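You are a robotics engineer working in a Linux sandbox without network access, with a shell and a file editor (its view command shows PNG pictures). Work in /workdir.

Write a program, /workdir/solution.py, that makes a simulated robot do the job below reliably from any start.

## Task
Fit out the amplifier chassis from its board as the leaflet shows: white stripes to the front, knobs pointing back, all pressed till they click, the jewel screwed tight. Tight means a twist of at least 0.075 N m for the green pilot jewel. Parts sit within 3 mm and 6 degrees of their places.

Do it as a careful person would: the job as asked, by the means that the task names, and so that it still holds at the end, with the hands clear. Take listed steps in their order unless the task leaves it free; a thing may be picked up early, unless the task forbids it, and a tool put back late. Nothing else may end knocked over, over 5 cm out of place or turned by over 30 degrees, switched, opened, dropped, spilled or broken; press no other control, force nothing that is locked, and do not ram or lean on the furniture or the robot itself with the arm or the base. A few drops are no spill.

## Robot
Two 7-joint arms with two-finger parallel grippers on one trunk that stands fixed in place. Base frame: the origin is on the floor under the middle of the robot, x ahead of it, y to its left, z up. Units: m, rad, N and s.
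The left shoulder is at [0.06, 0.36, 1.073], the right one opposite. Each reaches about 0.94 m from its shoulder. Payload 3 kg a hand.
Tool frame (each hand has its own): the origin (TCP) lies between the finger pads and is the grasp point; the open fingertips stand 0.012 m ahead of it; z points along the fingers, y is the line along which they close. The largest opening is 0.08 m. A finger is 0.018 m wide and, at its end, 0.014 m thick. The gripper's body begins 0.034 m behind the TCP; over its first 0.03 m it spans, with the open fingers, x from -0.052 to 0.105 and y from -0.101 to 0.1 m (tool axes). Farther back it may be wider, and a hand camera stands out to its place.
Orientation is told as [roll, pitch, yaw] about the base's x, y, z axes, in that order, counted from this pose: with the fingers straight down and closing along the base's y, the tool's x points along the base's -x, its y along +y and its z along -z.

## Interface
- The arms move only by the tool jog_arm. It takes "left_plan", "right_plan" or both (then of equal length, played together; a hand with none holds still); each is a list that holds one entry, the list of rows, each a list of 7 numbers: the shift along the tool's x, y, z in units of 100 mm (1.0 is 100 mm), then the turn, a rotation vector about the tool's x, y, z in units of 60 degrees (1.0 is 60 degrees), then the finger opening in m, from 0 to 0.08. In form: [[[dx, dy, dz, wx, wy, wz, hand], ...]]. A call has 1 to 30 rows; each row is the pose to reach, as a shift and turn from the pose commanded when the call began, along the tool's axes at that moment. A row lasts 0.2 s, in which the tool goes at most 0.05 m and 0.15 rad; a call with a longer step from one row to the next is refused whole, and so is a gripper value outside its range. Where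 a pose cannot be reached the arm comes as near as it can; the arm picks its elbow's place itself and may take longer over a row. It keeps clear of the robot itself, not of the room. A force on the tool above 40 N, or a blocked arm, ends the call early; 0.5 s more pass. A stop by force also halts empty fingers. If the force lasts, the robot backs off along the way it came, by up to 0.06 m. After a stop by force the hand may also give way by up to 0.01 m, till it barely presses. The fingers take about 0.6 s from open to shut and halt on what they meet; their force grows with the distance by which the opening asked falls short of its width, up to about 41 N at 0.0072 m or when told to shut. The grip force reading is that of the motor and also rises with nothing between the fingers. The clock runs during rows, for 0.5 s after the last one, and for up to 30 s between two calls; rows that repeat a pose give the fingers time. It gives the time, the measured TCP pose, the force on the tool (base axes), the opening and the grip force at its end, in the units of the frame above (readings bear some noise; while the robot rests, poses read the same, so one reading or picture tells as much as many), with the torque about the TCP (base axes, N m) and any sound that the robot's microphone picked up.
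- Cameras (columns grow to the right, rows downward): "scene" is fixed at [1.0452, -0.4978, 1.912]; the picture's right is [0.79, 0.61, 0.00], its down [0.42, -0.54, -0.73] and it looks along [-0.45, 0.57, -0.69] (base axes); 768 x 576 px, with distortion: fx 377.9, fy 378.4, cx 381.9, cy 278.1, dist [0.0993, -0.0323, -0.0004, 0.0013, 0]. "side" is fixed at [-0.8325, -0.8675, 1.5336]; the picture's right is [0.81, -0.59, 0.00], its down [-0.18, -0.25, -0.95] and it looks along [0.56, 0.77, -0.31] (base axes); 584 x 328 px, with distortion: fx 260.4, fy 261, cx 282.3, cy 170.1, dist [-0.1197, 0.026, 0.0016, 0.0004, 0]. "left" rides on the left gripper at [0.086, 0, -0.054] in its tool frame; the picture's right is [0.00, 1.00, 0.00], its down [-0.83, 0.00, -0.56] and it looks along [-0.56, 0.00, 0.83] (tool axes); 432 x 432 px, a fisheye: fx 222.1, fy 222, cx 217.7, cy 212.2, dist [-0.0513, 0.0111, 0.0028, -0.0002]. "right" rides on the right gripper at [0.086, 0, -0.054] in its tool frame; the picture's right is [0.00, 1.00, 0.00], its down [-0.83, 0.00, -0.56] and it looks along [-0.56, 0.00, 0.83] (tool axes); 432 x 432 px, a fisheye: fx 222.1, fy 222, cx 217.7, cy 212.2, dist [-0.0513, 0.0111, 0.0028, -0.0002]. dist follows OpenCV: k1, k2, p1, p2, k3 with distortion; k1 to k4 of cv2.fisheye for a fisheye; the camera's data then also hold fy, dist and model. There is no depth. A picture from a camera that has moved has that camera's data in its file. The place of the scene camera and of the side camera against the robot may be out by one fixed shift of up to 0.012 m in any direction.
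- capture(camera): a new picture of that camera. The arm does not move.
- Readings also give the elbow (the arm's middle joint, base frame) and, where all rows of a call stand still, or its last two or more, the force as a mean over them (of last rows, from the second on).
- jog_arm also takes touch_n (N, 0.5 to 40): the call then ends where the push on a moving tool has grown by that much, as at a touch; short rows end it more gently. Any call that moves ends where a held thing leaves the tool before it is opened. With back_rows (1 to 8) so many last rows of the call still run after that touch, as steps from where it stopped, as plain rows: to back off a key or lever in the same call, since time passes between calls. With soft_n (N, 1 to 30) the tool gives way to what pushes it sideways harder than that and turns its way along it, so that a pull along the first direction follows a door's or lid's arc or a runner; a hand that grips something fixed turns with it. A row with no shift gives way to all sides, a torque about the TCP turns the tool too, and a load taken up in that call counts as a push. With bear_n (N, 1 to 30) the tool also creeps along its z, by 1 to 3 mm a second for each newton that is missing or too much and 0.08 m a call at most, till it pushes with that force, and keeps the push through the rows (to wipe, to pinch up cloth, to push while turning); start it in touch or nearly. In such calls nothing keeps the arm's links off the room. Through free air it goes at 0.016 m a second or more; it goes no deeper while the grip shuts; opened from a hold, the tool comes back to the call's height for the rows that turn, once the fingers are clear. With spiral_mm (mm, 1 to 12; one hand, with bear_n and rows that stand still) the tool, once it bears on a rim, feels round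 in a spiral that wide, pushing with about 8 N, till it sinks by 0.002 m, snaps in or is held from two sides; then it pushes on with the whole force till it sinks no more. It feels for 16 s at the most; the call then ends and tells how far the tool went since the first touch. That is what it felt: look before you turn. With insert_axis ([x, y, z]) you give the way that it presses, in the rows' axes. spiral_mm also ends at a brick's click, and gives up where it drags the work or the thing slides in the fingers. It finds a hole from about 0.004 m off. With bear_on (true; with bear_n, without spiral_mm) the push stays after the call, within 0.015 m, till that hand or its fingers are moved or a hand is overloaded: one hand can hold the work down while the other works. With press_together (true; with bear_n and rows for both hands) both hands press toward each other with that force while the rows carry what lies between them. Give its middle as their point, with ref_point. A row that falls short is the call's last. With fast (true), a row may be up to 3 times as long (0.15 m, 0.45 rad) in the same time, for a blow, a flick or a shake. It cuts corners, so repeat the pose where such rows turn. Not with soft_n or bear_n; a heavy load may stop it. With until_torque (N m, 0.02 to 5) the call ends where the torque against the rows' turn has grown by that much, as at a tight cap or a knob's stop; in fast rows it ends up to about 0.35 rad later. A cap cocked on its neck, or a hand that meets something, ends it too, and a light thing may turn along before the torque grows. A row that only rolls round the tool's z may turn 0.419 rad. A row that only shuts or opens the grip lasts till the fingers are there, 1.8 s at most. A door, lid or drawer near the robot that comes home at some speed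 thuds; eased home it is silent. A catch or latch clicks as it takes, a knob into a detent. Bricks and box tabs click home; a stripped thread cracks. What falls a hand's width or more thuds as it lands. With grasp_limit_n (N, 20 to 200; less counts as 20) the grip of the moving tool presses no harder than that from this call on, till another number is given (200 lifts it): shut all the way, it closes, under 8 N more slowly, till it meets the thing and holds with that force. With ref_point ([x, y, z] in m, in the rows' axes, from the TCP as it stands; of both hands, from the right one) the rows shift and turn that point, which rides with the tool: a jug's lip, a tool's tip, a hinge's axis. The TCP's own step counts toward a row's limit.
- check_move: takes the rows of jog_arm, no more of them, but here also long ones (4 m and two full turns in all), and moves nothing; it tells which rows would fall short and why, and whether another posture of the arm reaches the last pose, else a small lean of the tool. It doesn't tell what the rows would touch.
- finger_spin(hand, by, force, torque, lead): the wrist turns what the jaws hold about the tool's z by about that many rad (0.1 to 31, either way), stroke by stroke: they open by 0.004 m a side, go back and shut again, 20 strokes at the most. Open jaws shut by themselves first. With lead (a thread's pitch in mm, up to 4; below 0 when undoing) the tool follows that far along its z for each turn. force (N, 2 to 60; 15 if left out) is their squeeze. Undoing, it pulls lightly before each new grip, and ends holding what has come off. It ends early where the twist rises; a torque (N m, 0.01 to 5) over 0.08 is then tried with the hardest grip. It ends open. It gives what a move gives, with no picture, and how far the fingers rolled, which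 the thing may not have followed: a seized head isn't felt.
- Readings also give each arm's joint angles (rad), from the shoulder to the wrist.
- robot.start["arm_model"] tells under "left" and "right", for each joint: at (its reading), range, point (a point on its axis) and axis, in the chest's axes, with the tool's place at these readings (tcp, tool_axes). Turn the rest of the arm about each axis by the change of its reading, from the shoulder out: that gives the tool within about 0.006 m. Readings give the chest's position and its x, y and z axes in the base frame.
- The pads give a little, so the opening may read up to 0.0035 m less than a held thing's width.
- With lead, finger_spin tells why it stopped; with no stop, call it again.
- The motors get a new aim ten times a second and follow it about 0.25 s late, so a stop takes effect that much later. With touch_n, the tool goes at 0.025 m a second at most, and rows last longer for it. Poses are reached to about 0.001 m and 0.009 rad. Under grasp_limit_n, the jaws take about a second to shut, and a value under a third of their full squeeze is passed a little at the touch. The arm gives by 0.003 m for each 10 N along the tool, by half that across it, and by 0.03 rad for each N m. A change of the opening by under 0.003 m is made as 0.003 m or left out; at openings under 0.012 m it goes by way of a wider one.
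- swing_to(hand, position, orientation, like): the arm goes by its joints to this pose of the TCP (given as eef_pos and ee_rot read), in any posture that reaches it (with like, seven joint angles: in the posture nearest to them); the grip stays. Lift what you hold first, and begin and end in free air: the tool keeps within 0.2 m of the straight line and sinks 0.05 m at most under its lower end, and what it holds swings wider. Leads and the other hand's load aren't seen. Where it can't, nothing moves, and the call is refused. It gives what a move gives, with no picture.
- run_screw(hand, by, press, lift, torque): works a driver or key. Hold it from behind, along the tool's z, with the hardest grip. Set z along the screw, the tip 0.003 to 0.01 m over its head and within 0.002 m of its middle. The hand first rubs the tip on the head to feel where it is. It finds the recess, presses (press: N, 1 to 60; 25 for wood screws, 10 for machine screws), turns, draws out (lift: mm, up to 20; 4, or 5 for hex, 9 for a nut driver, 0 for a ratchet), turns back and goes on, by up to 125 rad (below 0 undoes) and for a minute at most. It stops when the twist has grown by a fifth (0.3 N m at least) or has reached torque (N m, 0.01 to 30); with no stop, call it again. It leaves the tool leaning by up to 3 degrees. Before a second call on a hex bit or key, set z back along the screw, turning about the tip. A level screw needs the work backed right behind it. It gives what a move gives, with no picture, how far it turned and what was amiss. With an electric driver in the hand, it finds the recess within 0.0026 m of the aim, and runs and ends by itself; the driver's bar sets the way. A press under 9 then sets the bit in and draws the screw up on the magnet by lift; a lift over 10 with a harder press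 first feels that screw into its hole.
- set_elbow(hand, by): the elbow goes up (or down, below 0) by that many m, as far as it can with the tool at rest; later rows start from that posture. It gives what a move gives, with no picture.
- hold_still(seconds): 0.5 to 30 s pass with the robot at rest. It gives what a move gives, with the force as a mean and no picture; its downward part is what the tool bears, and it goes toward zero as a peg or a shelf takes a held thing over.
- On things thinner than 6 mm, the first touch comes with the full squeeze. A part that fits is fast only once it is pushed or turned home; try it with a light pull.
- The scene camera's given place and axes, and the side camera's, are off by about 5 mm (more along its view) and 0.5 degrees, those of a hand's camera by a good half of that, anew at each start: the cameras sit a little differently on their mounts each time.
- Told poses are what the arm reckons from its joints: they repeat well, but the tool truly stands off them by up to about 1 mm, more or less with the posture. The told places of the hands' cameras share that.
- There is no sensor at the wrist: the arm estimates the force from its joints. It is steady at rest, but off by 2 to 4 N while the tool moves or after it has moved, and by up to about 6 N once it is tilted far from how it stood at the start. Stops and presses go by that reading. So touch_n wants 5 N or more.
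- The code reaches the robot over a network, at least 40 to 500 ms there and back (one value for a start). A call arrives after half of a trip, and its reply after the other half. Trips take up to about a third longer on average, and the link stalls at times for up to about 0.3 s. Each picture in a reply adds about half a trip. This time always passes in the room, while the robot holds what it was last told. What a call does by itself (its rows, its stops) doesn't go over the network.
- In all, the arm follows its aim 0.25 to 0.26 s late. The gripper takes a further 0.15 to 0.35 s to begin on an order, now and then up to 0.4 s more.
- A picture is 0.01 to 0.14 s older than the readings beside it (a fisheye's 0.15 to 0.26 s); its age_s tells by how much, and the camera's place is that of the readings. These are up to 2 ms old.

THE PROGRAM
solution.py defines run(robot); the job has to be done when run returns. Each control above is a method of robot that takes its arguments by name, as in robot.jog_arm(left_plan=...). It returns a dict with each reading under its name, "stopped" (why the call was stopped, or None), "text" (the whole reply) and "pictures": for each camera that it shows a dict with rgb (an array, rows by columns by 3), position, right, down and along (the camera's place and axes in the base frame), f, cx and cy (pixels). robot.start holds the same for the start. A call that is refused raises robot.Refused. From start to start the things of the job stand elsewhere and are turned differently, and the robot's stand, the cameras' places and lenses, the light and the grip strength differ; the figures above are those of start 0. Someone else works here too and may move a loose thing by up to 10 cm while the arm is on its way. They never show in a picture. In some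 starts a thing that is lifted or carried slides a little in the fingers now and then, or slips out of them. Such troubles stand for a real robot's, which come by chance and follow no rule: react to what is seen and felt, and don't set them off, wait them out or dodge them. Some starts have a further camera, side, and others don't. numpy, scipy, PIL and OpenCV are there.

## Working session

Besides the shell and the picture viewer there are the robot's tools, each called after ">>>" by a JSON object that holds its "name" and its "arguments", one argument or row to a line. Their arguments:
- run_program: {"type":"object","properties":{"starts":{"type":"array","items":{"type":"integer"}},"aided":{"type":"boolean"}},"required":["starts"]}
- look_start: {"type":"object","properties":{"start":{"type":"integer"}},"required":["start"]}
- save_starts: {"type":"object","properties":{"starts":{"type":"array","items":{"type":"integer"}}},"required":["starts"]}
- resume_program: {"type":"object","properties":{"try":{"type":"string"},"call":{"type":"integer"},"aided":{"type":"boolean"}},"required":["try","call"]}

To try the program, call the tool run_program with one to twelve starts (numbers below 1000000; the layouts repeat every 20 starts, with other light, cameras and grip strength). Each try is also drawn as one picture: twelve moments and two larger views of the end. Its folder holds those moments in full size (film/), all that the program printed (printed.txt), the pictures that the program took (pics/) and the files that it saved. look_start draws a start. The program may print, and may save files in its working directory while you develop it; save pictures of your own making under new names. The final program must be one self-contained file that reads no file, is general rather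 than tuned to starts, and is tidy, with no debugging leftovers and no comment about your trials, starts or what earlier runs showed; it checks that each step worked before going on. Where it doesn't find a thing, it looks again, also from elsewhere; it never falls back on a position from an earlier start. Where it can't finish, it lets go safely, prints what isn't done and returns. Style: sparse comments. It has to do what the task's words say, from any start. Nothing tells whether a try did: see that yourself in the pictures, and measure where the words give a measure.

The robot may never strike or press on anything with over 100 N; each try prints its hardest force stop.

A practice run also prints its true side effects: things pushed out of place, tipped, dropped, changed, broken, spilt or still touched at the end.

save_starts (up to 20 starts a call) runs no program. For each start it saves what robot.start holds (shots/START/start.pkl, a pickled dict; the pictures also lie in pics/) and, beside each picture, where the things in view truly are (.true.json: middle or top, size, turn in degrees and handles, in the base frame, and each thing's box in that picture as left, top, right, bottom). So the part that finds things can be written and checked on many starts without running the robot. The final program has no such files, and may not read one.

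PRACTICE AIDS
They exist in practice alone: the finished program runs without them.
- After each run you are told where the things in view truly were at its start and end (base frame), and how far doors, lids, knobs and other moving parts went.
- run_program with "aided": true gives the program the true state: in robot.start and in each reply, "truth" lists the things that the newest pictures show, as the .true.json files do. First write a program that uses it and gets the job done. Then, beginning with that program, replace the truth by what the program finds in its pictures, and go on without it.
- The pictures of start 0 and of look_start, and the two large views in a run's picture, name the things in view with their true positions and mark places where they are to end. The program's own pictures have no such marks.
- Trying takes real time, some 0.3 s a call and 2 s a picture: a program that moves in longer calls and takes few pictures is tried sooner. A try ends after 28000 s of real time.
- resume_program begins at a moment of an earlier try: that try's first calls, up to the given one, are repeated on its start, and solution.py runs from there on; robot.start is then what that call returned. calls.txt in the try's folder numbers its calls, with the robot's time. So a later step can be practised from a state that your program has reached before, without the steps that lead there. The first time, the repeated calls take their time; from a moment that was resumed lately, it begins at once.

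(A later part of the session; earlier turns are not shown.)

```bash
cd /workdir; cat > dev/p1_model.py <<'E'
"""Fits out the valve amplifier chassis from its kit board, in the leaflet's order."""
from dataclasses import dataclass

import cv2
import numpy as np
from scipy import ndimage
from scipy.optimize import least_squares
from scipy.spatial.transform import Rotation

rad = np.radians
UP = np.array([0.0, 0.0, 1.0])
FINGERS_DOWN = np.diag([-1.0, 1.0, -1.0])


# ---------------------------------------------------------------- the kit

@dataclass(frozen=True)
class Kind:
    """A kind of part. Heights count from its seat, the face that it stands on."""
    name: str
    radius: float
    height: float
    waist: float       # radius where it is gripped
    grip: float        # height of the TCP
    pins: float        # how far it reaches below its seat
    cup: float         # height of its cup on the board
    travel: float      # from the first touch on the rim to fully home
    keyed: bool


JEWEL = Kind('jewel', 0.0105, 0.017, 0.0105, 0.0150, 0.0, 0.0, 0.005, False)
KNOB = Kind('knob', 0.011, 0.018, 0.011, 0.0165, 0.0, 0.0, 0.012, True)
POWER = Kind('power valve', 0.016, 0.088, 0.015, 0.066, 0.013, 0.014, 0.013, True)
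RECTIFIER = Kind('rectifier', 0.016, 0.068, 0.014, 0.050, 0.013, 0.014, 0.013, True)
CAN = Kind('filter can', 0.017, 0.063, 0.017, 0.050, 0.013, 0.014, 0.013, True)
PREAMP = Kind('preamp valve', 0.0105, 0.045, 0.0105, 0.032, 0.008, 0.010, 0.008, False)
SHIELD = Kind('shield', 0.014, 0.062, 0.014, 0.052, 0.0, 0.0, 0.011, False)

# Chassis frame: origin mid deck, x to the back, y to the left.
DECK = (0.0875, 0.18)
DECK_HEIGHT = 0.048
PILOT = (-0.0675, 0.11)
SHAFTS = [(-0.0675, -0.05), (-0.0675, -0.11)]
OCTALS = [(0.052, 0.04), (0.052, -0.03), (-0.0175, 0.075), (-0.0175, 0.145)]
NOVALS = [(-0.0175, -0.025), (-0.0175, -0.08), (-0.0175, -0.135)]
OCTAL_TOP, NOVAL_TOP = 0.014, 0.012
TRANSFORMERS = [((0.052, 0.132), (0.027, 0.046), 0.070), ((0.054, -0.125), (0.024, 0.040), 0.056)]
BOARD = ((-0.01, 0.0), (0.115, 0.36))
LEAFLET = (0.193, 0.42, 0.265)

# The leaflet's steps: kind, place on the deck, height of the seat over the deck.
STEPS = ([(JEWEL, PILOT, 0.005)] + [(KNOB, p, 0.002) for p in SHAFTS]
         + [(POWER, p, OCTAL_TOP) for p in OCTALS[1::-1]]
         + [(RECTIFIER, OCTALS[2], OCTAL_TOP), (CAN, OCTALS[3], OCTAL_TOP)]
         + [(PREAMP, p, NOVAL_TOP) for p in NOVALS] + [(SHIELD, p, 0.001) for p in NOVALS])


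@dataclass(eq=False)
class Part:
    kind: Kind
    seat: np.ndarray
    turn: float = 0.0      # 0: stripe to the robot, pointer away from it


@dataclass
class Frame:
    origin: np.ndarray
    yaw: float

    def at(self, xy, z=0.0):
        return self.origin + yawed(self.yaw) @ [xy[0], xy[1], z]

    def local(self, points):
        return (points - self.origin) @ yawed(self.yaw)


def yawed(angle):
    c, s = np.cos(angle), np.sin(angle)
    return np.array([[c, -s, 0], [s, c, 0], [0, 0, 1.0]])


def wrap(angle):
    return (angle + np.pi) % (2 * np.pi) - np.pi


def tool_axes(yaw, tilt):
    """Jaws level, fingers leaning by tilt toward the direction yaw."""
    return Rotation.from_euler('yz', [-tilt, yaw]).as_matrix() @ FINGERS_DOWN


# ---------------------------------------------------------------- clearance and reach

def box_shell(x, y, z, pitch=0.008):
    axes = [np.linspace(a, b, int(np.ceil(abs(b - a) / pitch)) + 1) for a, b in (x, y, z)]
    grid = np.stack(np.meshgrid(*axes, indexing='ij'), -1)
    inner = np.zeros(grid.shape[:3], bool)
    inner[1:-1, 1:-1, 1:-1] = True
    return grid[~inner]


HAND = np.vstack([
    box_shell((-0.021, 0.021), (-0.102, 0.102), (-0.034, -0.05)),
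    box_shell((-0.026, 0.026), (-0.102, 0.102), (-0.065, -0.13), 0.018),
    box_shell((-0.052, -0.028), (-0.017, 0.017), (-0.046, -0.087), 0.012),
    box_shell((0.074, 0.112), (-0.013, 0.013), (-0.048, -0.09), 0.013),
    box_shell((0.03, 0.074), (-0.005, 0.005), (-0.07, -0.09), 0.015),
    box_shell((-0.045, 0.045), (-0.045, 0.045), (-0.11, -0.24), 0.03)])
FINGER = np.vstack([box_shell((-0.009, 0.009), (0, 0.015), (0.012, -0.006), 0.006),
                    box_shell((-0.0105, 0.0105), (0.005, 0.027), (-0.018, -0.034), 0.008)])


def hand_points(opening):
    finger = FINGER + [0, opening / 2, 0]
    return np.vstack([HAND, finger, finger * [1, -1, 1]])


def column(side, above):
    return np.hypot(np.maximum(side, 0), np.maximum(above, 0)) + np.minimum(np.maximum(side, above), 0)


def post(centre, radius, top):
    def distance(p):
        return column(np.hypot(p[..., 0] - centre[0], p[..., 1] - centre[1]) - radius, p[..., 2] - top)
    return distance


def block(frame, centre, half, top, slope=0.0):
    def distance(p):
        q = frame.local(p) - [*centre, 0]
        side = column(np.abs(q[..., 0]) - half[0], np.abs(q[..., 1]) - half[1])
        return column(side, (q[..., 2] - top - slope * q[..., 0]) / np.hypot(1, slope))
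    return distance


def body(part):
    return post(part.seat, part.kind.radius, part.seat[2] + part.kind.height)


def clearance(points, obstacles):
    return np.min([distance(points).min(-1) for distance in obstacles], 0)


def reach_margin(side, position, axes):
    """Metres left before the arm is stretched out; below 0 also where the wrist runs out of turn."""
    fingers = axes[:, 2]
    arm = position - 0.207 * fingers - [0.06, 0.36 if side == 'left' else -0.36, 1.073]
    along = arm @ fingers
    across = arm - along * fingers
    twist = np.arctan2(-across @ axes[:, 1], -across @ axes[:, 0])
    if abs(twist) > rad(105):
        return -1.0
    return 0.7194 - np.hypot(np.linalg.norm(across) - 0.088, along)
E
cat > /tmp/t.py <<'E'
exec(open('dev/p1_model.py').read())
import time
ch=Frame(np.array([0.765,0.05,0.943]),0)
leaf=Frame(np.array([0.737,0.646,0.88]),rad(-1))
B=0.895
parts=[Part(k,np.array([x,y,B+k.cup]),rad(t)) for k,x,y,t in [(JEWEL,.68,-.225,0),(KNOB,.68,.29,40),(KNOB,.68,.365,-25),(POWER,.825,.29,15),(POWER,.825,.365,-20),(RECTIFIER,.75,.29,-30),(CAN,.75,.365,25)]+[(PREAMP,.825,y,0) for y in(-.172,-.227,-.282)]+[(SHIELD,.75,y,0) for y in(-.172,-.227,-.282)]]
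fixed=[block(ch,(0,0),DECK,0)]+[block(ch,c,h,t) for c,h,t in TRANSFORMERS]+[post(ch.at(p),0.017,0.957) for p in OCTALS]+[post(ch.at(p),0.0125,0.955) for p in NOVALS]+[post(ch.at(p),0.004,0.957) for p in SHAFTS]+[block(leaf,(0,0),(0.0965,0.21),0.1325,0.265/0.193)]
yaws=rad(np.arange(-120,121,10)); tilts=rad(np.arange(-20,36,5))
def table(side,seat,kind,obs,opening,dy=0,rise=0.08):
    out=np.full((len(tilts),len(yaws)),-1.0)
    pts=hand_points(opening)
    tcp=seat+UP*kind.grip
    for i,t in enumerate(tilts):
        for j,y in enumerate(yaws):
            R=tool_axes(y+dy,t)
            if min(reach_margin(side,tcp,R),reach_margin(side,tcp+UP*rise,R))<0.008: continue
            out[i,j]=clearance(tcp+pts@R.T,obs)
    return out
def show(a):
    for i,t in enumerate(tilts): print(f'{np.degrees(t):4.0f}',' '.join('  .' if v<-0.5 else ('  x' if v<0 else f'{min(v*1000,99):3.0f}') for v in a[i]))
for (kind,xy,h),part in zip(STEPS,parts):
    obs=fixed+[body(p) for p in parts if p is not part and not (kind is SHIELD and p.kind is PREAMP and np.linalg.norm(p.seat[:2]-ch.at(xy)[:2])<0.01)]
    side='left' if part.seat[1]>0 else 'right'
    op=2*kind.waist+0.014
    t0=time.time()
    a=table(side,part.seat,kind,obs,op); goal=ch.at(xy,h)
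    b=table(side,goal,kind,obs,op,-part.turn,0.07)
    c=np.minimum(a,b) if kind.keyed else np.minimum(a.max(1,keepdims=True),b)
    i,j=np.unravel_index(np.argmax(np.minimum(c,0.010)-0.004*np.abs(tilts)[:,None]-0.001*np.abs(yaws)),c.shape)
    print(kind.name,part.seat,'best tilt',np.degrees(tilts[i]).round(),'yaw',np.degrees(yaws[j]).round(),'clear',(c[i,j]*1000).round(1),'max',(c.max()*1000).round(1), round(time.time()-t0,2))
    if c.max()<0.006:
        print('    ',' '.join(f'{np.degrees(y)/10:3.0f}' for y in yaws)); show(a); print(); show(b)
    part.seat=goal
E
python3 /tmp/t.py
```

```text
jewel [ 0.68  -0.225  0.895] best tilt 15.0 yaw 0.0 clear 6.1 max 6.1 0.3
knob [0.68  0.29  0.895] best tilt 10.0 yaw -20.0 clear 5.1 max 5.1 0.47
     -12 -11 -10  -9  -8  -7  -6  -5  -4  -3  -2  -1   0   1   2   3   4   5   6   7   8   9  10  11  12
 -20   .   x   x   x   x   x   x   x   x   x   x   x   x   x   x   x   x   x   x   x   x   x   x   .   .
 -15   .   x   x   x   x   x   x   x   x   x   x   x   x   x   x   x   x   x   x   x   x   x   x   .   .
 -10   .   x   x   x   x   x   x   x   x   x   x   x   x   x   x   x   x   x   x   x   x   x   x   .   .
  -5   .   x   x   x   x   x   x   x   x   x   x   x   x   x   x   x   x   x   x   x   x   x   .   .   .
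   0   .   x   x   x   x   x   x   x   x   x   x   2   3   2   x   x   x   x   x   x   x   x   .   .   .
   5   .   x   x   x   x   x   x   x   x   x   3   4   2   1   x   x   x   x   1   x   x   x   .   .   .
  10   .   .   x   x   x   x   x   x   x   x   7   4   3   x   x   x   x   x   x   x   x   x   .   .   .
  15   .   .   x   x   x   x   x   x   x   x  10   6   3   x   x   x   x   x   x   x   x   x   .   .   .
  20   .   .   x   x   x   x   x   x   x   x  13   8   4   x   x   x   x   x   x   x   x   x   .   .   .
  25   .   .   x   x   x   x   x   x   x   2  16   9   5   x   x   x   x   x   x   x   x   x   .   .   .
  30   .   .   x   x   x   x   x   x   x   5  17  11   5   x   x   x   x   x   x   x   x   x   .   .   .
  35   .   .   x   x   x   x   x   x   x   9  14  14   7   x   x   x   x   x   x   x   x   x   .   .   .

 -20   .   .   .   4   4   2   0   1   .   .   .   .   .   .   .   .   .   .   .   4   4   x   0   2   .
 -15   .   .   .   5   4   2   1   4   5   5   .   .   .   .   .   .   .   5   5   5   5   x   1   2   .
 -10   .   .   .   5   2   2   0   5   5   5   5   5   5   5   5   5   5   5   5   5   5   1   1   2   .
  -5   .   .   .   6   0   3   1   6   6   6   6   6   6   6   6   6   6   6   6   6   6   4   1   3   .
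   0   .   .   .   6   2   2   1   6   6   6   6   6   6   6   6   6   6   6   6   6   6   6   2   2   .
   5   .   .   .   4   1   3   0   6   6   6   6   6   6   6   6   6   6   6   6   6   6   6   0   3   .
  10   .   .   .   1   1   2   3   5   5   5   5   5   5   5   5   5   5   5   5   5   5   5   2   2   .
  15   .   .   .   x   1   2   5   5   5   5   5   5   5   5   5   5   5   5   5   5   5   5   4   2   .
  20   .   .   .   x   0   2   4   4   4   4   4   4   4   4   4   4   4   4   4   4   4   4   4   2   .
  25   .   .   .   x   1   1   1   4   4   4   4   4   4   4   4   4   4   4   4   4   4   4   4   2   .
  30   .   .   .   x   x   x   x   4   4   4   4   4   4   4   4   4   4   4   4   4   4   4   4   3   .
  35   .   .   .   x   x   x   x   x   x   4   4   4   4   4   4   4   4   4   4   4   4   4   4   3   .
knob [0.68  0.365 0.895] best tilt 10.0 yaw 20.0 clear 5.1 max 5.1 0.39
     -12 -11 -10  -9  -8  -7  -6  -5  -4  -3  -2  -1   0   1   2   3   4   5   6   7   8   9  10  11  12
 -20   .   .   x   x   x   x   x   x   x   x   x   x   x   x   x   x   x   x   x   x   x   x   x   .   .
 -15   .   .   x   x   x   x   x   x   x   x   x   x   x   x   x   x   x   x   x   x   x   x   x   .   .
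 -10   .   .   x   x   x   x   x   x   x   x   x   x   x   x   x   x   x   x   x   x   x   x   x   .   .
  -5   .   .   x   x   x   x   x   x   x   x   x   x   x   x   x   x   x   x   x   x   x   x   x   .   .
   0   .   .   x   x   x   x   x   x   x   x   x   x   x   x   x   x   x   x   x   x   x   x   x   .   .
   5   .   .   x   x   x   x   x   x   x   x   x   x   x   0   2   x   x   x   x   x   x   x   x   .   .
  10   .   .   x   x   x   x   x   x   x   x   x   x   x   4   7   x   x   x   x   x   x   x   x   .   .
  15   .   .   x   x   x   x   x   x   x   x   x   x   x   7  11   x   x   x   x   x   x   x   x   .   .
  20   .   .   x   x   x   x   x   x   x   x   x   x   0  10  16   x   x   x   x   x   x   x   x   .   .
  25   .   .   .   x   x   x   x   x   x   x   x   x   3  13  19   3   x   x   x   x   x   x   x   .   .
  30   .   .   .   x   x   x   x   x   x   x   x   x   6  16  23   6   x   x   x   x   x   x   .   .   .
  35   .   .   .   x   x   x   x   x   x   x   x   x   9  19  24  10   x   x   x   x   x   x   .   .   .

 -20   .   .   .   .   .   .   .   .   .   .   .   .   .   .   .   x   x   .   .   .   .   .   .   .   .
 -15   .   .   .   .   .   .   .   .   .   .   .   .   .   .   3   x   x   .   .   .   .   .   .   .   .
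 -10   .   .   .   .   .   .   .   .   .   .   .   .   .   5   5   x   x   .   .   .   .   .   .   .   .
  -5   x   x   x   .   .   .   .   .   .   .   6   6   6   6   6   0   x   .   .   .   .   .   .   .   .
   0   x   x   x   x   6   6   6   6   6   6   6   6   6   6   6   2   x   .   .   .   .   .   .   .   .
   5   x   x   x   2   6   6   6   6   6   6   6   6   6   6   6   4   x   .   .   .   .   .   .   .   .
  10   x   x   x   5   5   5   5   5   5   5   5   5   5   5   5   5   x   .   .   .   .   .   .   .   .
  15   x   x   x   5   5   5   5   5   5   5   5   5   5   5   5   5   1   .   .   .   .   .   .   .   .
  20   x   x   x   4   4   4   4   4   4   4   4   4   4   4   4   4   2   .   .   .   .   .   .   .   .
  25   x   x   2   4   4   4   4   4   4   4   4   4   4   4   4   4   4   .   .   .   .   .   .   .   .
  30   x   x   2   4   4   4   4   4   4   4   4   4   4   4   4   4   .   .   .   .   .   .   .   .   .
  35   x   x   x   4   4   4   4   4   4   4   4   4   4   4   4   4   .   .   .   .   .   .   .   .   .
power valve [0.825 0.29  0.909] best tilt 20.0 yaw -40.0 clear 3.0 max 3.0 0.22
     -12 -11 -10  -9  -8  -7  -6  -5  -4  -3  -2  -1   0   1   2   3   4   5   6   7   8   9  10  11  12
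 -20   .   x   x   .   .   .   .   .   .   .   .   .   .   .   .   .   .   .   .   .   .   3   3   .   .
 -15   .   x   x   .   .   .   .   .   .   .   .   .   .   .   .   .   .   .   .   .   9   9   9   .   .
 -10   .   1   1   3   .   .   .   .   .   .   .   .   .   .   .   .   .   .   .   .  14  14  14   .   .
  -5   .   5   5   7   5   .   .   .   .   .   .   .   .   .   .   .   .   .   .  16  16  16   .   .   .
   0   .  11  11  13  11  11  12   6   x   x   x   x   x   x   x   x   5  10  10  10  10  10   .   .   .
   5   .   .  17  18  17  17  17   8   x   x   x   x   x   x   x   x   3   6   2   0   0   0   .   .   .
  10   .   .  11  11  11  12  18  11   x   x   x   x   x   x   x   x   x   7   x   x   x   x   .   .   .
  15   .   .   5   5   5   6  16  14   2   x   x   x   x   x   x   x   x   4   x   x   x   .   .   .   .
  20   .   .   .   x   x   4  12  10   3   0   x   x   x   x   x   x   x   1   x   x   x   .   .   .   .
  25   .   .   .   x   x   5   5   x   x   x   x   x   x   x   x   x   x   x   x   x   x   .   .   .   .
  30   .   .   .   x   x   4   x   x   x   x   x   x   x   x   x   x   x   x   x   x   x   .   .   .   .
  35   .   .   .   x   x   x   x   x   x   x   x   x   x   x   x   x   x   x   x   x   x   .   .   .   .

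 -20   .   .   .   .   .   .   .   .   .   .   .   .   .   .   .   .   .   .   .   .   .   .   .   .   .
 -15   .   .   .   .   .   .   .   .   .   .   .   .   .   .   .   .   .   .   .   .   .   .   .   .   .
 -10   .   .   .   .   .   .   .   .   .   .   .   .   .   .   .   .   .   .   .   .   .   .   .   .   .
  -5   .   .   .   .   .   .   .   .   .   .   .   .   .   .   .   .   .   .   .   .   .   .   .   .   .
   0   .   .   .   .   .   .   .   .   .   .   .   .   .   .   .   .   .   .   .   .   .   .   .   .   .
   5   .   .   .   .   .   .   .   .   .   .   .   .   .   .   .   .   .   .   .   .   .   .   .   .   .
  10   .   .   .   .   .   .   .   .   .   .   .   .   .   .   .   .   .   .   .   .   .   .   .   .   .
  15   .   .   .   .   .   .   .   .   .   .   .   .   .   .   .   .   .   .   .   .   .   .   .   .   .
  20   .   .   .   .   .   .   .   .  28  25  24  23  22  21  20   .   .   .   .   .   .   .   .   .   .
  25   .   .   .   .   .   .   .  14  29  26  24  23  22  21  20  21   .   .   .   .   .   .   .   .   .
  30   .   .   .   .   .   .   x  12  29  26  25  23  22  20  20  21  23   .   .   .   .   .   .   .   .
  35   .   .   .   .   .   .   x  12  29  27  25  23  21  20  20  21  23  26   .   .   .   .   .   .   .
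power valve [0.825 0.365 0.909] best tilt 15.0 yaw -30.0 clear -16.5 max -16.5 0.23
     -12 -11 -10  -9  -8  -7  -6  -5  -4  -3  -2  -1   0   1   2   3   4   5   6   7   8   9  10  11  12
 -20   .   .   x   x   .   .   .   .   .   .   .   .   .   .   .   .   .   .   .   .   .   x   x   .   .
 -15   .   .   x   x   .   .   .   .   .   .   .   .   .   .   .   .   .   .   .   .   .   x   x   .   .
 -10   .   .   x   x   x   .   .   .   .   .   .   .   .   .   .   .   .   .   .   .   x   2   x   .   .
  -5   .   .   x   x   x   x   .   .   .   .   .   .   .   .   .   .   .   .   .   1   8  10   8   .   .
   0   .   .   x   x   x   x   x   x   x   6   x   x   x   x   x   x   x   x   2  12  15  17  15   .   .
   5   .   .   x   x   x   x   x   x   x   x   x   x   x   x   x   x   x   x   4  19  20  21  20   .   .
  10   .   .   x   x   x   x   x   x   x   x   x   x   x   x   x   x   x   x   7  19  16  17  16   .   .
  15   .   .   .   x   x   x   x   x   x   x   x   x   x   x   x   x   x   x  10  14  11  11   .   .   .
  20   .   .   .   x   x   x   x   x   x   x   x   x   x   x   x   x   x   x   9   8   4   5   .   .   .
  25   .   .   .   x   x   x   x   x   x   x   x   x   x   x   x   x   x   x   0   2   x   x   .   .   .
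  30   .   .   .   x   x   x   x   x   x   x   x   x   x   x   x   x   x   x   x   1   x   x   .   .   .
  35   .   .   .   x   x   x   x   x   x   x   x   x   x   x   x   x   x   x   x   2   x   x   .   .   .

 -20   .   .   .   .   .   .   .   .   .   .   .   .   .   .   .   .   .   .   .   .   .   .   .   .   .
 -15   .   .   .   .   .   .   .   .   .   .   .   .   .   .   .   .   .   .   .   .   .   .   .   .   .
 -10   .   .   .   .   .   .   .   .   .   .   .   .   .   .   .   .   .   .   .   .   .   .   .   .   .
  -5   .   .   .   .   .   .   .   .   .   .   .   .   .   .   .   .   .   .   .   .   .   .   .   .   .
   0   .   .   .   .   .   .   .   .   .   .   .   .   .   .   .   .   .   .   .   .   .   .   .   .   .
   5   .   .   .   .   .   .   .   .   .   .   .   .   .   .   .   .   .   .   .   .   .   .   .   .   .
  10   .   .   .   .   .   .   .   .   .   .   .   .   .   .   .   .   .   .   .   .   .   .   .   .   .
  15   .   .   .   .  21  17  13  11   9   5   5   4   2   .   .   .   .   .   .   .   .   .   .   .   .
  20   .   .   .  17  21  17  14  11   9   6   5   4   2   3   .   .   .   .   .   .   .   .   .   .   .
  25   .   .   6   7  20  17  14  11  10   6   5   3   x   x   x   .   .   .   .   .   .   .   .   .   .
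  30   .   .   x   2  14  17  14  11  10   7   5   1   x   x   x   .   .   .   .   .   .   .   .   .   .
  35   .   x   x   x   9  17  14  11  10   8   5   2   x   x   x   0   .   .   .   .   .   .   .   .   .
rectifier [0.75  0.29  0.909] best tilt 0.0 yaw -20.0 clear 11.3 max 19.9 0.43
filter can [0.75  0.365 0.909] best tilt 0.0 yaw 60.0 clear 8.1 max 8.1 0.46
preamp valve [ 0.825 -0.172  0.905] best tilt 10.0 yaw 30.0 clear 10.4 max 12.3 0.24
preamp valve [ 0.825 -0.227  0.905] best tilt 0.0 yaw 40.0 clear 12.4 max 13.1 0.34
preamp valve [ 0.825 -0.282  0.905] best tilt 0.0 yaw 40.0 clear 12.4 max 14.7 0.4
shield [ 0.75  -0.172  0.895] best tilt 5.0 yaw 40.0 clear 15.6 max 15.7 0.35
shield [ 0.75  -0.227  0.895] best tilt 0.0 yaw 40.0 clear 13.1 max 14.1 0.39
shield [ 0.75  -0.282  0.895] best tilt 0.0 yaw 40.0 clear 13.1 max 14.1 0.44
```

```bash
cd /workdir; python3 - <<'E'
s=open('dev/p1_model.py').read()
s=s.replace("0.015, 0.066, 0.013","0.015, 0.070, 0.013").replace("for p in OCTALS[1::-1]]","for p in OCTALS[:2]]")
open('dev/p1_model.py','w').write(s)
E
cat > dev/p2_arm.py <<'E'


# ---------------------------------------------------------------- the arms

class Trouble(Exception):
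    pass


class Arm:
    """One arm. A pose is (position, yaw, tilt)."""

    def __init__(self, robot, side):
        self.robot, self.side = robot, side
        self.reply = robot.start
        self.opening = self.read('width')
        self.sounds = ''
        self.resync()

    def read(self, name):
        return self.reply[f'{self.side}_{name}']

    def measured(self):
        axes = Rotation.from_euler('xyz', self.read('ee_rot')).as_matrix() @ FINGERS_DOWN
        return np.array(self.read('eef_pos')), axes

    def resync(self):
        self.position, self.axes = self.measured()

    def pose(self):
        yaw = np.arctan2(-self.axes[0, 1], self.axes[1, 1])
        return self.position.copy(), yaw, np.arcsin(self.axes[:, 2] @ yawed(yaw)[:, 0])

    def note(self, reply):
        self.reply = reply
        self.sounds += ' '.join(line for line in reply['text'].split('\n') if line.startswith('heard'))

    def play(self, poses, **options):
        """Runs through (position, axes) poses, one a row; False if that ended early."""
        for first in range(0, len(poses), 30):
            part = poses[first:first + 30]
            rows = [[*(self.axes.T @ (p - self.position) * 10),
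                     *Rotation.from_matrix(self.axes.T @ a).as_rotvec() / rad(60), self.opening] for p, a in part]
            self.note(self.robot.jog_arm(**{f'{self.side}_plan': [np.array(rows).tolist()]}, **options))
            stop = self.reply['stopped']
            if stop and "on the row's line" in stop:
                way = part[-1][0] - self.position
                self.position = self.position + way * (self.measured()[0] - self.position) @ np.outer(way, [1, 1, 1])[:, 0] / (way @ way) \
                    if False else self.position + way * ((self.measured()[0] - self.position) @ way) / (way @ way + 1e-12)
                return False
            self.position, self.axes = part[-1]
            if stop or 'bear_n' in options or np.linalg.norm(self.measured()[0] - self.position) > 0.008:
                self.resync()
                return False
        return True

    def move(self, *stations, step=0.035, rest=1, **options):
        """Straight lines through the stations, with a pause at each corner."""
        poses, (p0, yaw0, tilt0) = [], self.pose()
        for p, yaw, tilt in stations:
            turn = np.hypot(yaw - yaw0, tilt - tilt0)
            count = int(np.ceil(max(np.linalg.norm(p - p0) / step, turn / 0.13)))
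            for t in np.arange(1, count + 1) / max(count, 1):
                poses.append((p0 + t * (p - p0), tool_axes(yaw0 + t * (yaw - yaw0), tilt0 + t * (tilt - tilt0))))
            poses += [(np.array(p), tool_axes(yaw, tilt))] * rest
            p0, yaw0, tilt0 = p, yaw, tilt
        return self.play(poses, **options)

    def shift(self, by, step=0.015, rest=1, **options):
        count = max(1, int(np.ceil(np.linalg.norm(by) / step)))
        poses = [(self.position + np.array(by) * k / count, self.axes) for k in range(1, count + 1)]
        return self.play(poses + poses[-1:] * rest, **options)

    def jaws(self, opening):
        self.opening = opening
        self.play([(self.position, self.axes)] * 2)
        return self.read('width')

    def bear(self, force, **options):
        down = (self.axes.T @ -UP).tolist()
        self.play([(self.position, self.axes)] * 3, bear_n=force, insert_axis=down, **options)
E
python3 - <<'E'
s=open('/workdir/dev/p2_arm.py').read()
a=s.index("                self.position = self.position + way * (self.measured()[0] - self.position) @ np.outer")
b=s.index("                return False\n            self.position, self.axes = part[-1]")
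s=s[:a]+"                self.position = self.position + way * ((self.measured()[0] - self.position) @ way) / (way @ way + 1e-12)\n"+s[b:]
open('/workdir/dev/p2_arm.py','w').write(s)
E
cat > dev/aided_job.py <<'E'

import pickle
NAMES = {JEWEL: 'green pilot jewel', KNOB: 'oxblood pointer knob', POWER: 'tall power valve', RECTIFIER: 'brown-based rectifier valve',
         CAN: 'blue filter can', PREAMP: 'small preamp valve', SHIELD: 'valve shield'}
YAWS, TILTS = rad(np.arange(-120, 121, 10)), rad(np.arange(0, 31, 5))
STD = ('time', 'left_', 'right_', 'chest', 'left joints', 'right joints', 'stops so far')
def log(a, tag):
    r = a.reply; s = a.side
    extra = [l[:110] for l in r['text'].split('\n') if not l.startswith(STD)]
    print(f"  {tag}: t={r['time']} p={r[s+'_eef_pos']} F={r[s+'_wrist_force']} w={r[s+'_width']}", *extra)


class Job:
    def __init__(self, robot):
        self.robot = robot
        self.arms = {s: Arm(robot, s) for s in ('left', 'right')}
        self.chassis = Frame(np.array([0.765, 0.05, 0.943]), 0)
        self.leaflet = Frame(np.array([0.737, 0.646, 0.88]), rad(-1))
        self.loose, self.fitted, self.cups = [], [], []
        self.n = 0
        for t in robot.start['truth']:
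            for k, n in NAMES.items():
                if t['name'] == n:
                    self.loose.append(self.part_of(k, t))

    def part_of(self, k, t):
        return Part(k, np.array([*t['centre'][:2], t['foot_top_z'][1] - k.height]), wrap(rad(t['yaw'] + 90)))

    def true(self, arm, kind, near, tag):
        r = self.robot.capture(camera=arm.side); self.n += 1
        pickle.dump({**arm.reply, **r, 'tag': tag, 'kind': kind.name}, open(f'v{self.n:03d}.pkl', 'wb'))
        ts = [t for t in r['truth'] if t['name'] == NAMES[kind]]
        t = min(ts, key=lambda t: np.linalg.norm(np.array(t['centre']) - near - UP * kind.height / 2))
        p = self.part_of(kind, t)
        d = (p.seat - near) * 1000
        print(f"    true {tag} #{self.n}: off {d.round(1)} yaw {t['yaw']} tilt {t['tilt']}", '!!!!' if np.abs(d).max() > 2.5 or t['tilt'] > 2 else '')
        return p

    def obstacles(self, *without):
        c = self.chassis
        found = [block(c, (0, 0), DECK, 0)] + [block(c, *t) for t in TRANSFORMERS]
        found += [post(c.at(p), 0.017, c.origin[2] + OCTAL_TOP) for p in OCTALS]
        found += [post(c.at(p), 0.0125, c.origin[2] + NOVAL_TOP) for p in NOVALS]
        found += [post(c.at(p), 0.004, c.origin[2] + 0.014) for p in SHAFTS]
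        found.append(block(self.leaflet, (0, 0), (LEAFLET[0] / 2, LEAFLET[1] / 2), LEAFLET[2] / 2, LEAFLET[2] / LEAFLET[0]))
        return found + [body(p) for p in self.loose + self.fitted if p not in without]

    def room(self, arm, part, seat, turn=0.0):
        """Clearance of the hand round the part at that seat, by tilt and by yaw."""
        kind = part.kind
        tcp = seat + UP * kind.grip
        inside = [p for p in self.fitted if np.linalg.norm((p.seat - seat)[:2]) < 0.005]
        obstacles = self.obstacles(part, *inside)
        points = hand_points(2 * kind.waist + 0.014)
        table = np.full((len(TILTS), len(YAWS)), -1.0)
        for i, tilt in enumerate(TILTS):
            for j, yaw in enumerate(YAWS):
                axes = tool_axes(yaw + turn, tilt)
                if min(reach_margin(arm.side, tcp + UP * rise, axes) for rise in (0, 0.075)) > 0.008:
                    table[i, j] = min(clearance(tcp + points @ axes.T, obstacles) , 0.03)
        return table

    def plan(self, arm, part, seat, turn, max_tilt=1.0):
        """(clearance, yaw to take, yaw to put, tilt); turn None leaves the part's turn free."""
        take = self.room(arm, part, part.seat)
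        put = self.room(arm, part, seat, 0.0 if turn is None else wrap(turn - part.turn))
        ease = lambda t: np.minimum(t, 0.012) - 0.001 * np.abs(YAWS) - 0.004 * TILTS[:, None] - (TILTS[:, None] > max_tilt)
        if turn is None:
            js, ks = ease(take).argmax(1), ease(put).argmax(1)
            i = np.minimum(ease(take).max(1), ease(put).max(1)).argmax()
            return min(take[i, js[i]], put[i, ks[i]]), YAWS[js[i]], YAWS[ks[i]], TILTS[i]
        both = np.minimum(take, put)
        i, j = np.unravel_index(ease(both).argmax(), both.shape)
        return both[i, j], YAWS[j], YAWS[j] + wrap(turn - part.turn), TILTS[i]

    def travel(self, arm, target, yaw, tilt, held=None):
        p0, yaw0, tilt0 = arm.pose()
        obstacles = self.obstacles(held)
        points = hand_points(max(arm.opening, arm.read('width')))
        ts = np.linspace(0, 1, 15)
        cloud = []
        for t in ts:
            c = points @ tool_axes(yaw0 + t * (yaw - yaw0), tilt0 + t * (tilt - tilt0)).T
            if held:
                r = held.kind.radius
                c = np.vstack([c, box_shell((-r, r), (-r, r), (0, 0)) - UP * (held.kind.grip + held.kind.pins)])
            cloud.append(c + (p0 + t * (target - p0)) * [1, 1, 0])
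        cloud = np.vstack(cloud)
        z = max(p0[2], target[2])
        while clearance(cloud + UP * z, obstacles) < 0.008 and z < 1.3:
            z += 0.01
        a, b = np.array([*p0[:2], z]), np.array([*target[:2], z])
        m = min(reach_margin(arm.side, a, tool_axes(yaw0, tilt0)), reach_margin(arm.side, b, tool_axes(yaw, tilt)))
        ok = arm.move((a, yaw0, tilt0), (b, yaw, tilt), (target, yaw, tilt), rest=2)
        if not ok or m < 0.003: print('  TRAVEL', ok, m, z, a, b); log(arm, 'travel')

    def park(self, arm):
        s = 1 if arm.side == 'left' else -1
        self.travel(arm, np.array([0.55, 0.3 * s, 1.12]), 0, 0)

    def use(self, arm):
        other = self.arms['left' if arm.side == 'right' else 'right']
        if other.position[0] > 0.56 or abs(other.position[1]) < 0.29: self.park(other)

    def shift_part(self, arm, part, seat, turn, how, max_tilt=1.0):
        kind = part.kind
        self.use(arm)
        for _ in range(3):
            room, yaw, yaw2, tilt = self.plan(arm, part, seat, turn, max_tilt)
            print(kind.name, arm.side, part.seat, '->', seat, 'room', round(room * 1000, 1), np.degrees([yaw, yaw2, tilt]).round())
            arm.opening = 2 * kind.waist + 0.014
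            self.travel(arm, part.seat + UP * (kind.height + 0.035), yaw, tilt)
            now = self.true(arm, kind, part.seat, 'hover')
            moved = np.linalg.norm(now.seat - part.seat) > 0.004
            part.seat, part.turn = now.seat, now.turn
            if not moved: break
        tcp = part.seat + UP * kind.grip
        if not arm.move((tcp, yaw, tilt), step=0.01, touch_n=10): log(arm, 'DESCENT')
        arm.jaws(0.0); log(arm, 'grip')
        if kind.cup: self.cups.append((kind, part.seat.copy()))
        arm.shift(UP * (kind.pins + 0.012), step=0.006); log(arm, 'lift')
        self.true(arm, kind, arm.measured()[0] - UP * kind.grip, 'lifted')
        above = seat + UP * (kind.grip + kind.travel + 0.006 + (0.045 if kind is SHIELD else 0))
        self.travel(arm, above, yaw2, tilt, part)
        self.true(arm, kind, arm.measured()[0] - UP * kind.grip, 'over')
        arm.sounds = ''
        goal = seat + UP * kind.grip
        arm.move((goal - UP * 0.003, yaw2, tilt), step=0.003, rest=0, touch_n=6); log(arm, f'touch {(arm.measured()[0][2]-goal[2])*1000:.1f}')
        if how == 'press':
            arm.bear(30, spiral_mm=4); log(arm, f'press {(arm.measured()[0]-goal).round(4)}')
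        elif how == 'screw' or (how == 'cup' and arm.measured()[0][2] - goal[2] > 0.003):
            arm.bear(8, spiral_mm=3); log(arm, f'bear {(arm.measured()[0]-goal).round(4)}')
        if how == 'screw':
            for _ in range(5):
                arm.note(self.robot.finger_spin(hand=arm.side, by=12, force=15, torque=0.105, lead=0.75)); arm.resync(); log(arm, 'spin')
                if 'rose' in arm.reply['text']: break
        arm.jaws(2 * kind.waist + 0.014); log(arm, 'open')
        arm.shift(UP * (kind.height - kind.grip + 0.03))
        now = self.true(arm, kind, seat, 'done')
        part.seat, part.turn = now.seat, now.turn

    def run(self):
        left, right = self.arms['left'], self.arms['right']
        for kind, xy, h in STEPS:
            seat = self.chassis.at(xy, h)
            part = min((p for p in self.loose if p.kind is kind), key=lambda p: abs(p.seat[1] - 0.05))
            arm = left if part.seat[1] > 0 else right
            turn = 0.0 if kind.keyed else None
            if kind is JEWEL:
                self.shift_part(right, part, self.chassis.at((-0.065, 0.005)), None, 'set')
                self.shift_part(left, part, seat, None, 'screw', 0.0)
            else:
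                if kind is POWER and part.seat[1] > 0.33:
                    self.shift_part(left, part, self.cups[0][1], rad(-25), 'cup')
                self.shift_part(arm, part, seat, turn, 'press')
            self.loose.remove(part); self.fitted.append(part)
        self.park(right)


def run(robot):
    Job(robot).run()
E
cat dev/p1_model.py dev/p2_arm.py dev/aided_job.py > solution.py
```

```text
(no output)
```

>>> {"name": "run_program", "arguments": {
  "starts": [0],
  "aided": true
}}

```text
start 0: the program ran to its end; ended at 581 s after 199 calls; force stops 0; side effects: none; picture: runs/010_start0/film.png
truly, at the start (base frame, m): blue filter can middle [0.75, 0.365, 0.934], turned -65.0 degrees; brown-based rectifier valve middle [0.75, 0.29, 0.937], turned -120.0 degrees; tall power valve middle [0.825, 0.29, 0.947], turned -75.0 degrees; tall power valve middle [0.825, 0.365, 0.947], turned -110.0 degrees; small preamp valve middle [0.825, -0.172, 0.924], turned -90.0 degrees; small preamp valve middle [0.825, -0.227, 0.924], turned -90.0 degrees; small preamp valve middle [0.825, -0.282, 0.924], turned -90.0 degrees; valve shield middle [0.75, -0.172, 0.926], turned -90.0 degrees; valve shield middle [0.75, -0.227, 0.926], turned -90.0 degrees; valve shield middle [0.75, -0.282, 0.926], turned -90.0 degrees; oxblood pointer knob middle [0.68, 0.29, 0.904], turned -50.0 degrees; oxblood pointer knob middle [0.68, 0.365, 0.904], turned -115.0 degrees; green pilot jewel middle [0.68, -0.225, 0.903], turned -90.0 degrees; amplifier chassis middle [0.763, 0.05, 0.954], turned -90.0 degrees; amplifier kit board middle [0.755, 0.05, 0.894], turned -90.0 degrees; amplifier leaflet middle [0.737, 0.646, 1.013], turned -91.0 degrees
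truly, at the end (base frame, m): blue filter can middle [0.748, 0.195, 0.984], turned -92.0 degrees; brown-based rectifier valve middle [0.746, 0.125, 0.99], turned -91.0 degrees; tall power valve middle [0.816, 0.089, 0.995], turned -89.0 degrees; tall power valve middle [0.816, 0.019, 0.995], turned -90.0 degrees; valve shield middle [0.748, 0.025, 0.977], turned -107.0 degrees; valve shield middle [0.747, -0.03, 0.976], turned -7.0 degrees; valve shield middle [0.747, -0.085, 0.976], turned -50.0 degrees; oxblood pointer knob middle [0.697, 0.0, 0.954], turned -90.0 degrees; oxblood pointer knob middle [0.697, -0.06, 0.954], turned -90.0 degrees; green pilot jewel middle [0.698, 0.16, 0.956], turned 95.0 degrees; amplifier chassis middle [0.764, 0.05, 0.954], turned -90.0 degrees; amplifier kit board middle [0.755, 0.05, 0.894], turned -90.0 degrees; flux cleaner spray trigger middle [0.955, -0.39, 1.06], turned to -0.0 degrees (shut 0.0, open 20.0); amplifier leaflet middle [0.737, 0.646, 1.013], turned -91.0 degrees; pedal enclosure middle [0.925, -0.24, 0.895], turned 180.0 degrees
truly, parts that move: flux cleaner spray trigger turns from 0 (shut) to 20 (open) degrees: -0 at the start, -0 to -0 on the way, -0 at the end; cell tester test button slides from 0 (shut) to 4 (open) mm: -0 at the start, -0 to -0 on the way, -0 at the end; tester bay spring contact slides from 0 (shut) to 5 (open) mm: -0 at the start, -0 to -0 on the way, -0 at the end
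force on the tool changed by as much as was asked; the commanded pose now 
  press [-0.0014 -0.0019  0.0023]: t=502.5 p=[0.7461, 0.0231, 0.9983] F=[0.7, 1.3, 2.7] w=0.0284 the right tool went since the first touch: [-0.0017, -0.0016, 0.0004] stopped in row 3 (right hand): it sank and bears again, or is held from two sides; the commanded pose is now t
  open: t=504.0 p=[0.746, 0.023, 0.9969] F=[0.0, 0.5, 0.4] w=0.0423
    true done #52: off [0.5 0.  2. ] yaw -107.0 tilt 0 
shield right [ 0.75  -0.227  0.895] -> [ 0.7475 -0.03    0.944 ] room 12.8 [-40.  40.   0.]
    true hover #53: off [0. 0. 0.] yaw -90.0 tilt 0 
  grip: t=517.0 p=[0.7506, -0.2275, 0.9457] F=[0.0, 0.4, 1.0] w=0.0281
  lift: t=518.6 p=[0.7506, -0.2275, 0.9571] F=[0.1, 0.8, -1.0] w=0.0281
    true lifted #54: off [-0.6  0.5  0.9] yaw -90.0 tilt 0 
    true over #55: off [-0.6  0.1  1.4] yaw -10.0 tilt 0 
  touch 1.2: t=530.5 p=[0.7482, -0.0299, 0.9972] F=[0.3, 0.8, 0.3] w=0.0279 stopped in row 22 (right hand): the force on the tool changed by as much as was asked; the commanded pose now 
  press [ 0.0002 -0.0006 -0.0003]: t=539.2 p=[0.7477, -0.0306, 0.9957] F=[7.8, 7.1, -2.3] w=0.0278 the right tool went since the first touch: [-0.0006, -0.0006, -0.0014] heard: snap stopped in row 3 (right hand): it sank and bears again, or is held from two sides; the commanded pose is now t
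  open: t=541.8 p=[0.7479, -0.0301, 0.9957] F=[0.7, 0.7, -0.2] w=0.0417
    true done #56: off [-0.5  0.   1. ] yaw -7.0 tilt 0 
shield right [ 0.75  -0.282  0.895] -> [ 0.7475 -0.085   0.944 ] room 12.6 [ 0. 40.  0.]
    true hover #57: off [0. 0. 0.] yaw -90.0 tilt 0 
  grip: t=553.8 p=[0.7506, -0.284, 0.9455] F=[0.6, 0.4, 0.9] w=0.0284
  lift: t=555.3 p=[0.7507, -0.2837, 0.9574] F=[0.3, 0.6, -1.2] w=0.0284
    true lifted #58: off [-0.7 -0.3  1.6] yaw -90.0 tilt 0 
    true over #59: off [-0.3 -0.1  2. ] yaw -50.0 tilt 0 
  touch 9.2: t=566.0 p=[0.7472, -0.0874, 1.0052] F=[0.8, 0.6, 1.0] w=0.0284 stopped in row 20 (right hand): the force on the tool changed by as much as was asked; the commanded pose now 
  press [ 0.0002  0.     -0.0006]: t=572.2 p=[0.7477, -0.085, 0.9954] F=[-0.3, 0.7, 3.6] w=0.0284 the right tool went since the first touch: [0.0003, 0.0025, -0.0099] heard: snap stopped in row 3 (right hand): it sank and bears again, or is held from two sides; the commanded pose is now t
  open: t=574.3 p=[0.7477, -0.085, 0.9954] F=[-0.3, 1.2, 0.4] w=0.0423
    true done #60: off [-0.5  0.   1. ] yaw -50.0 tilt 0
```

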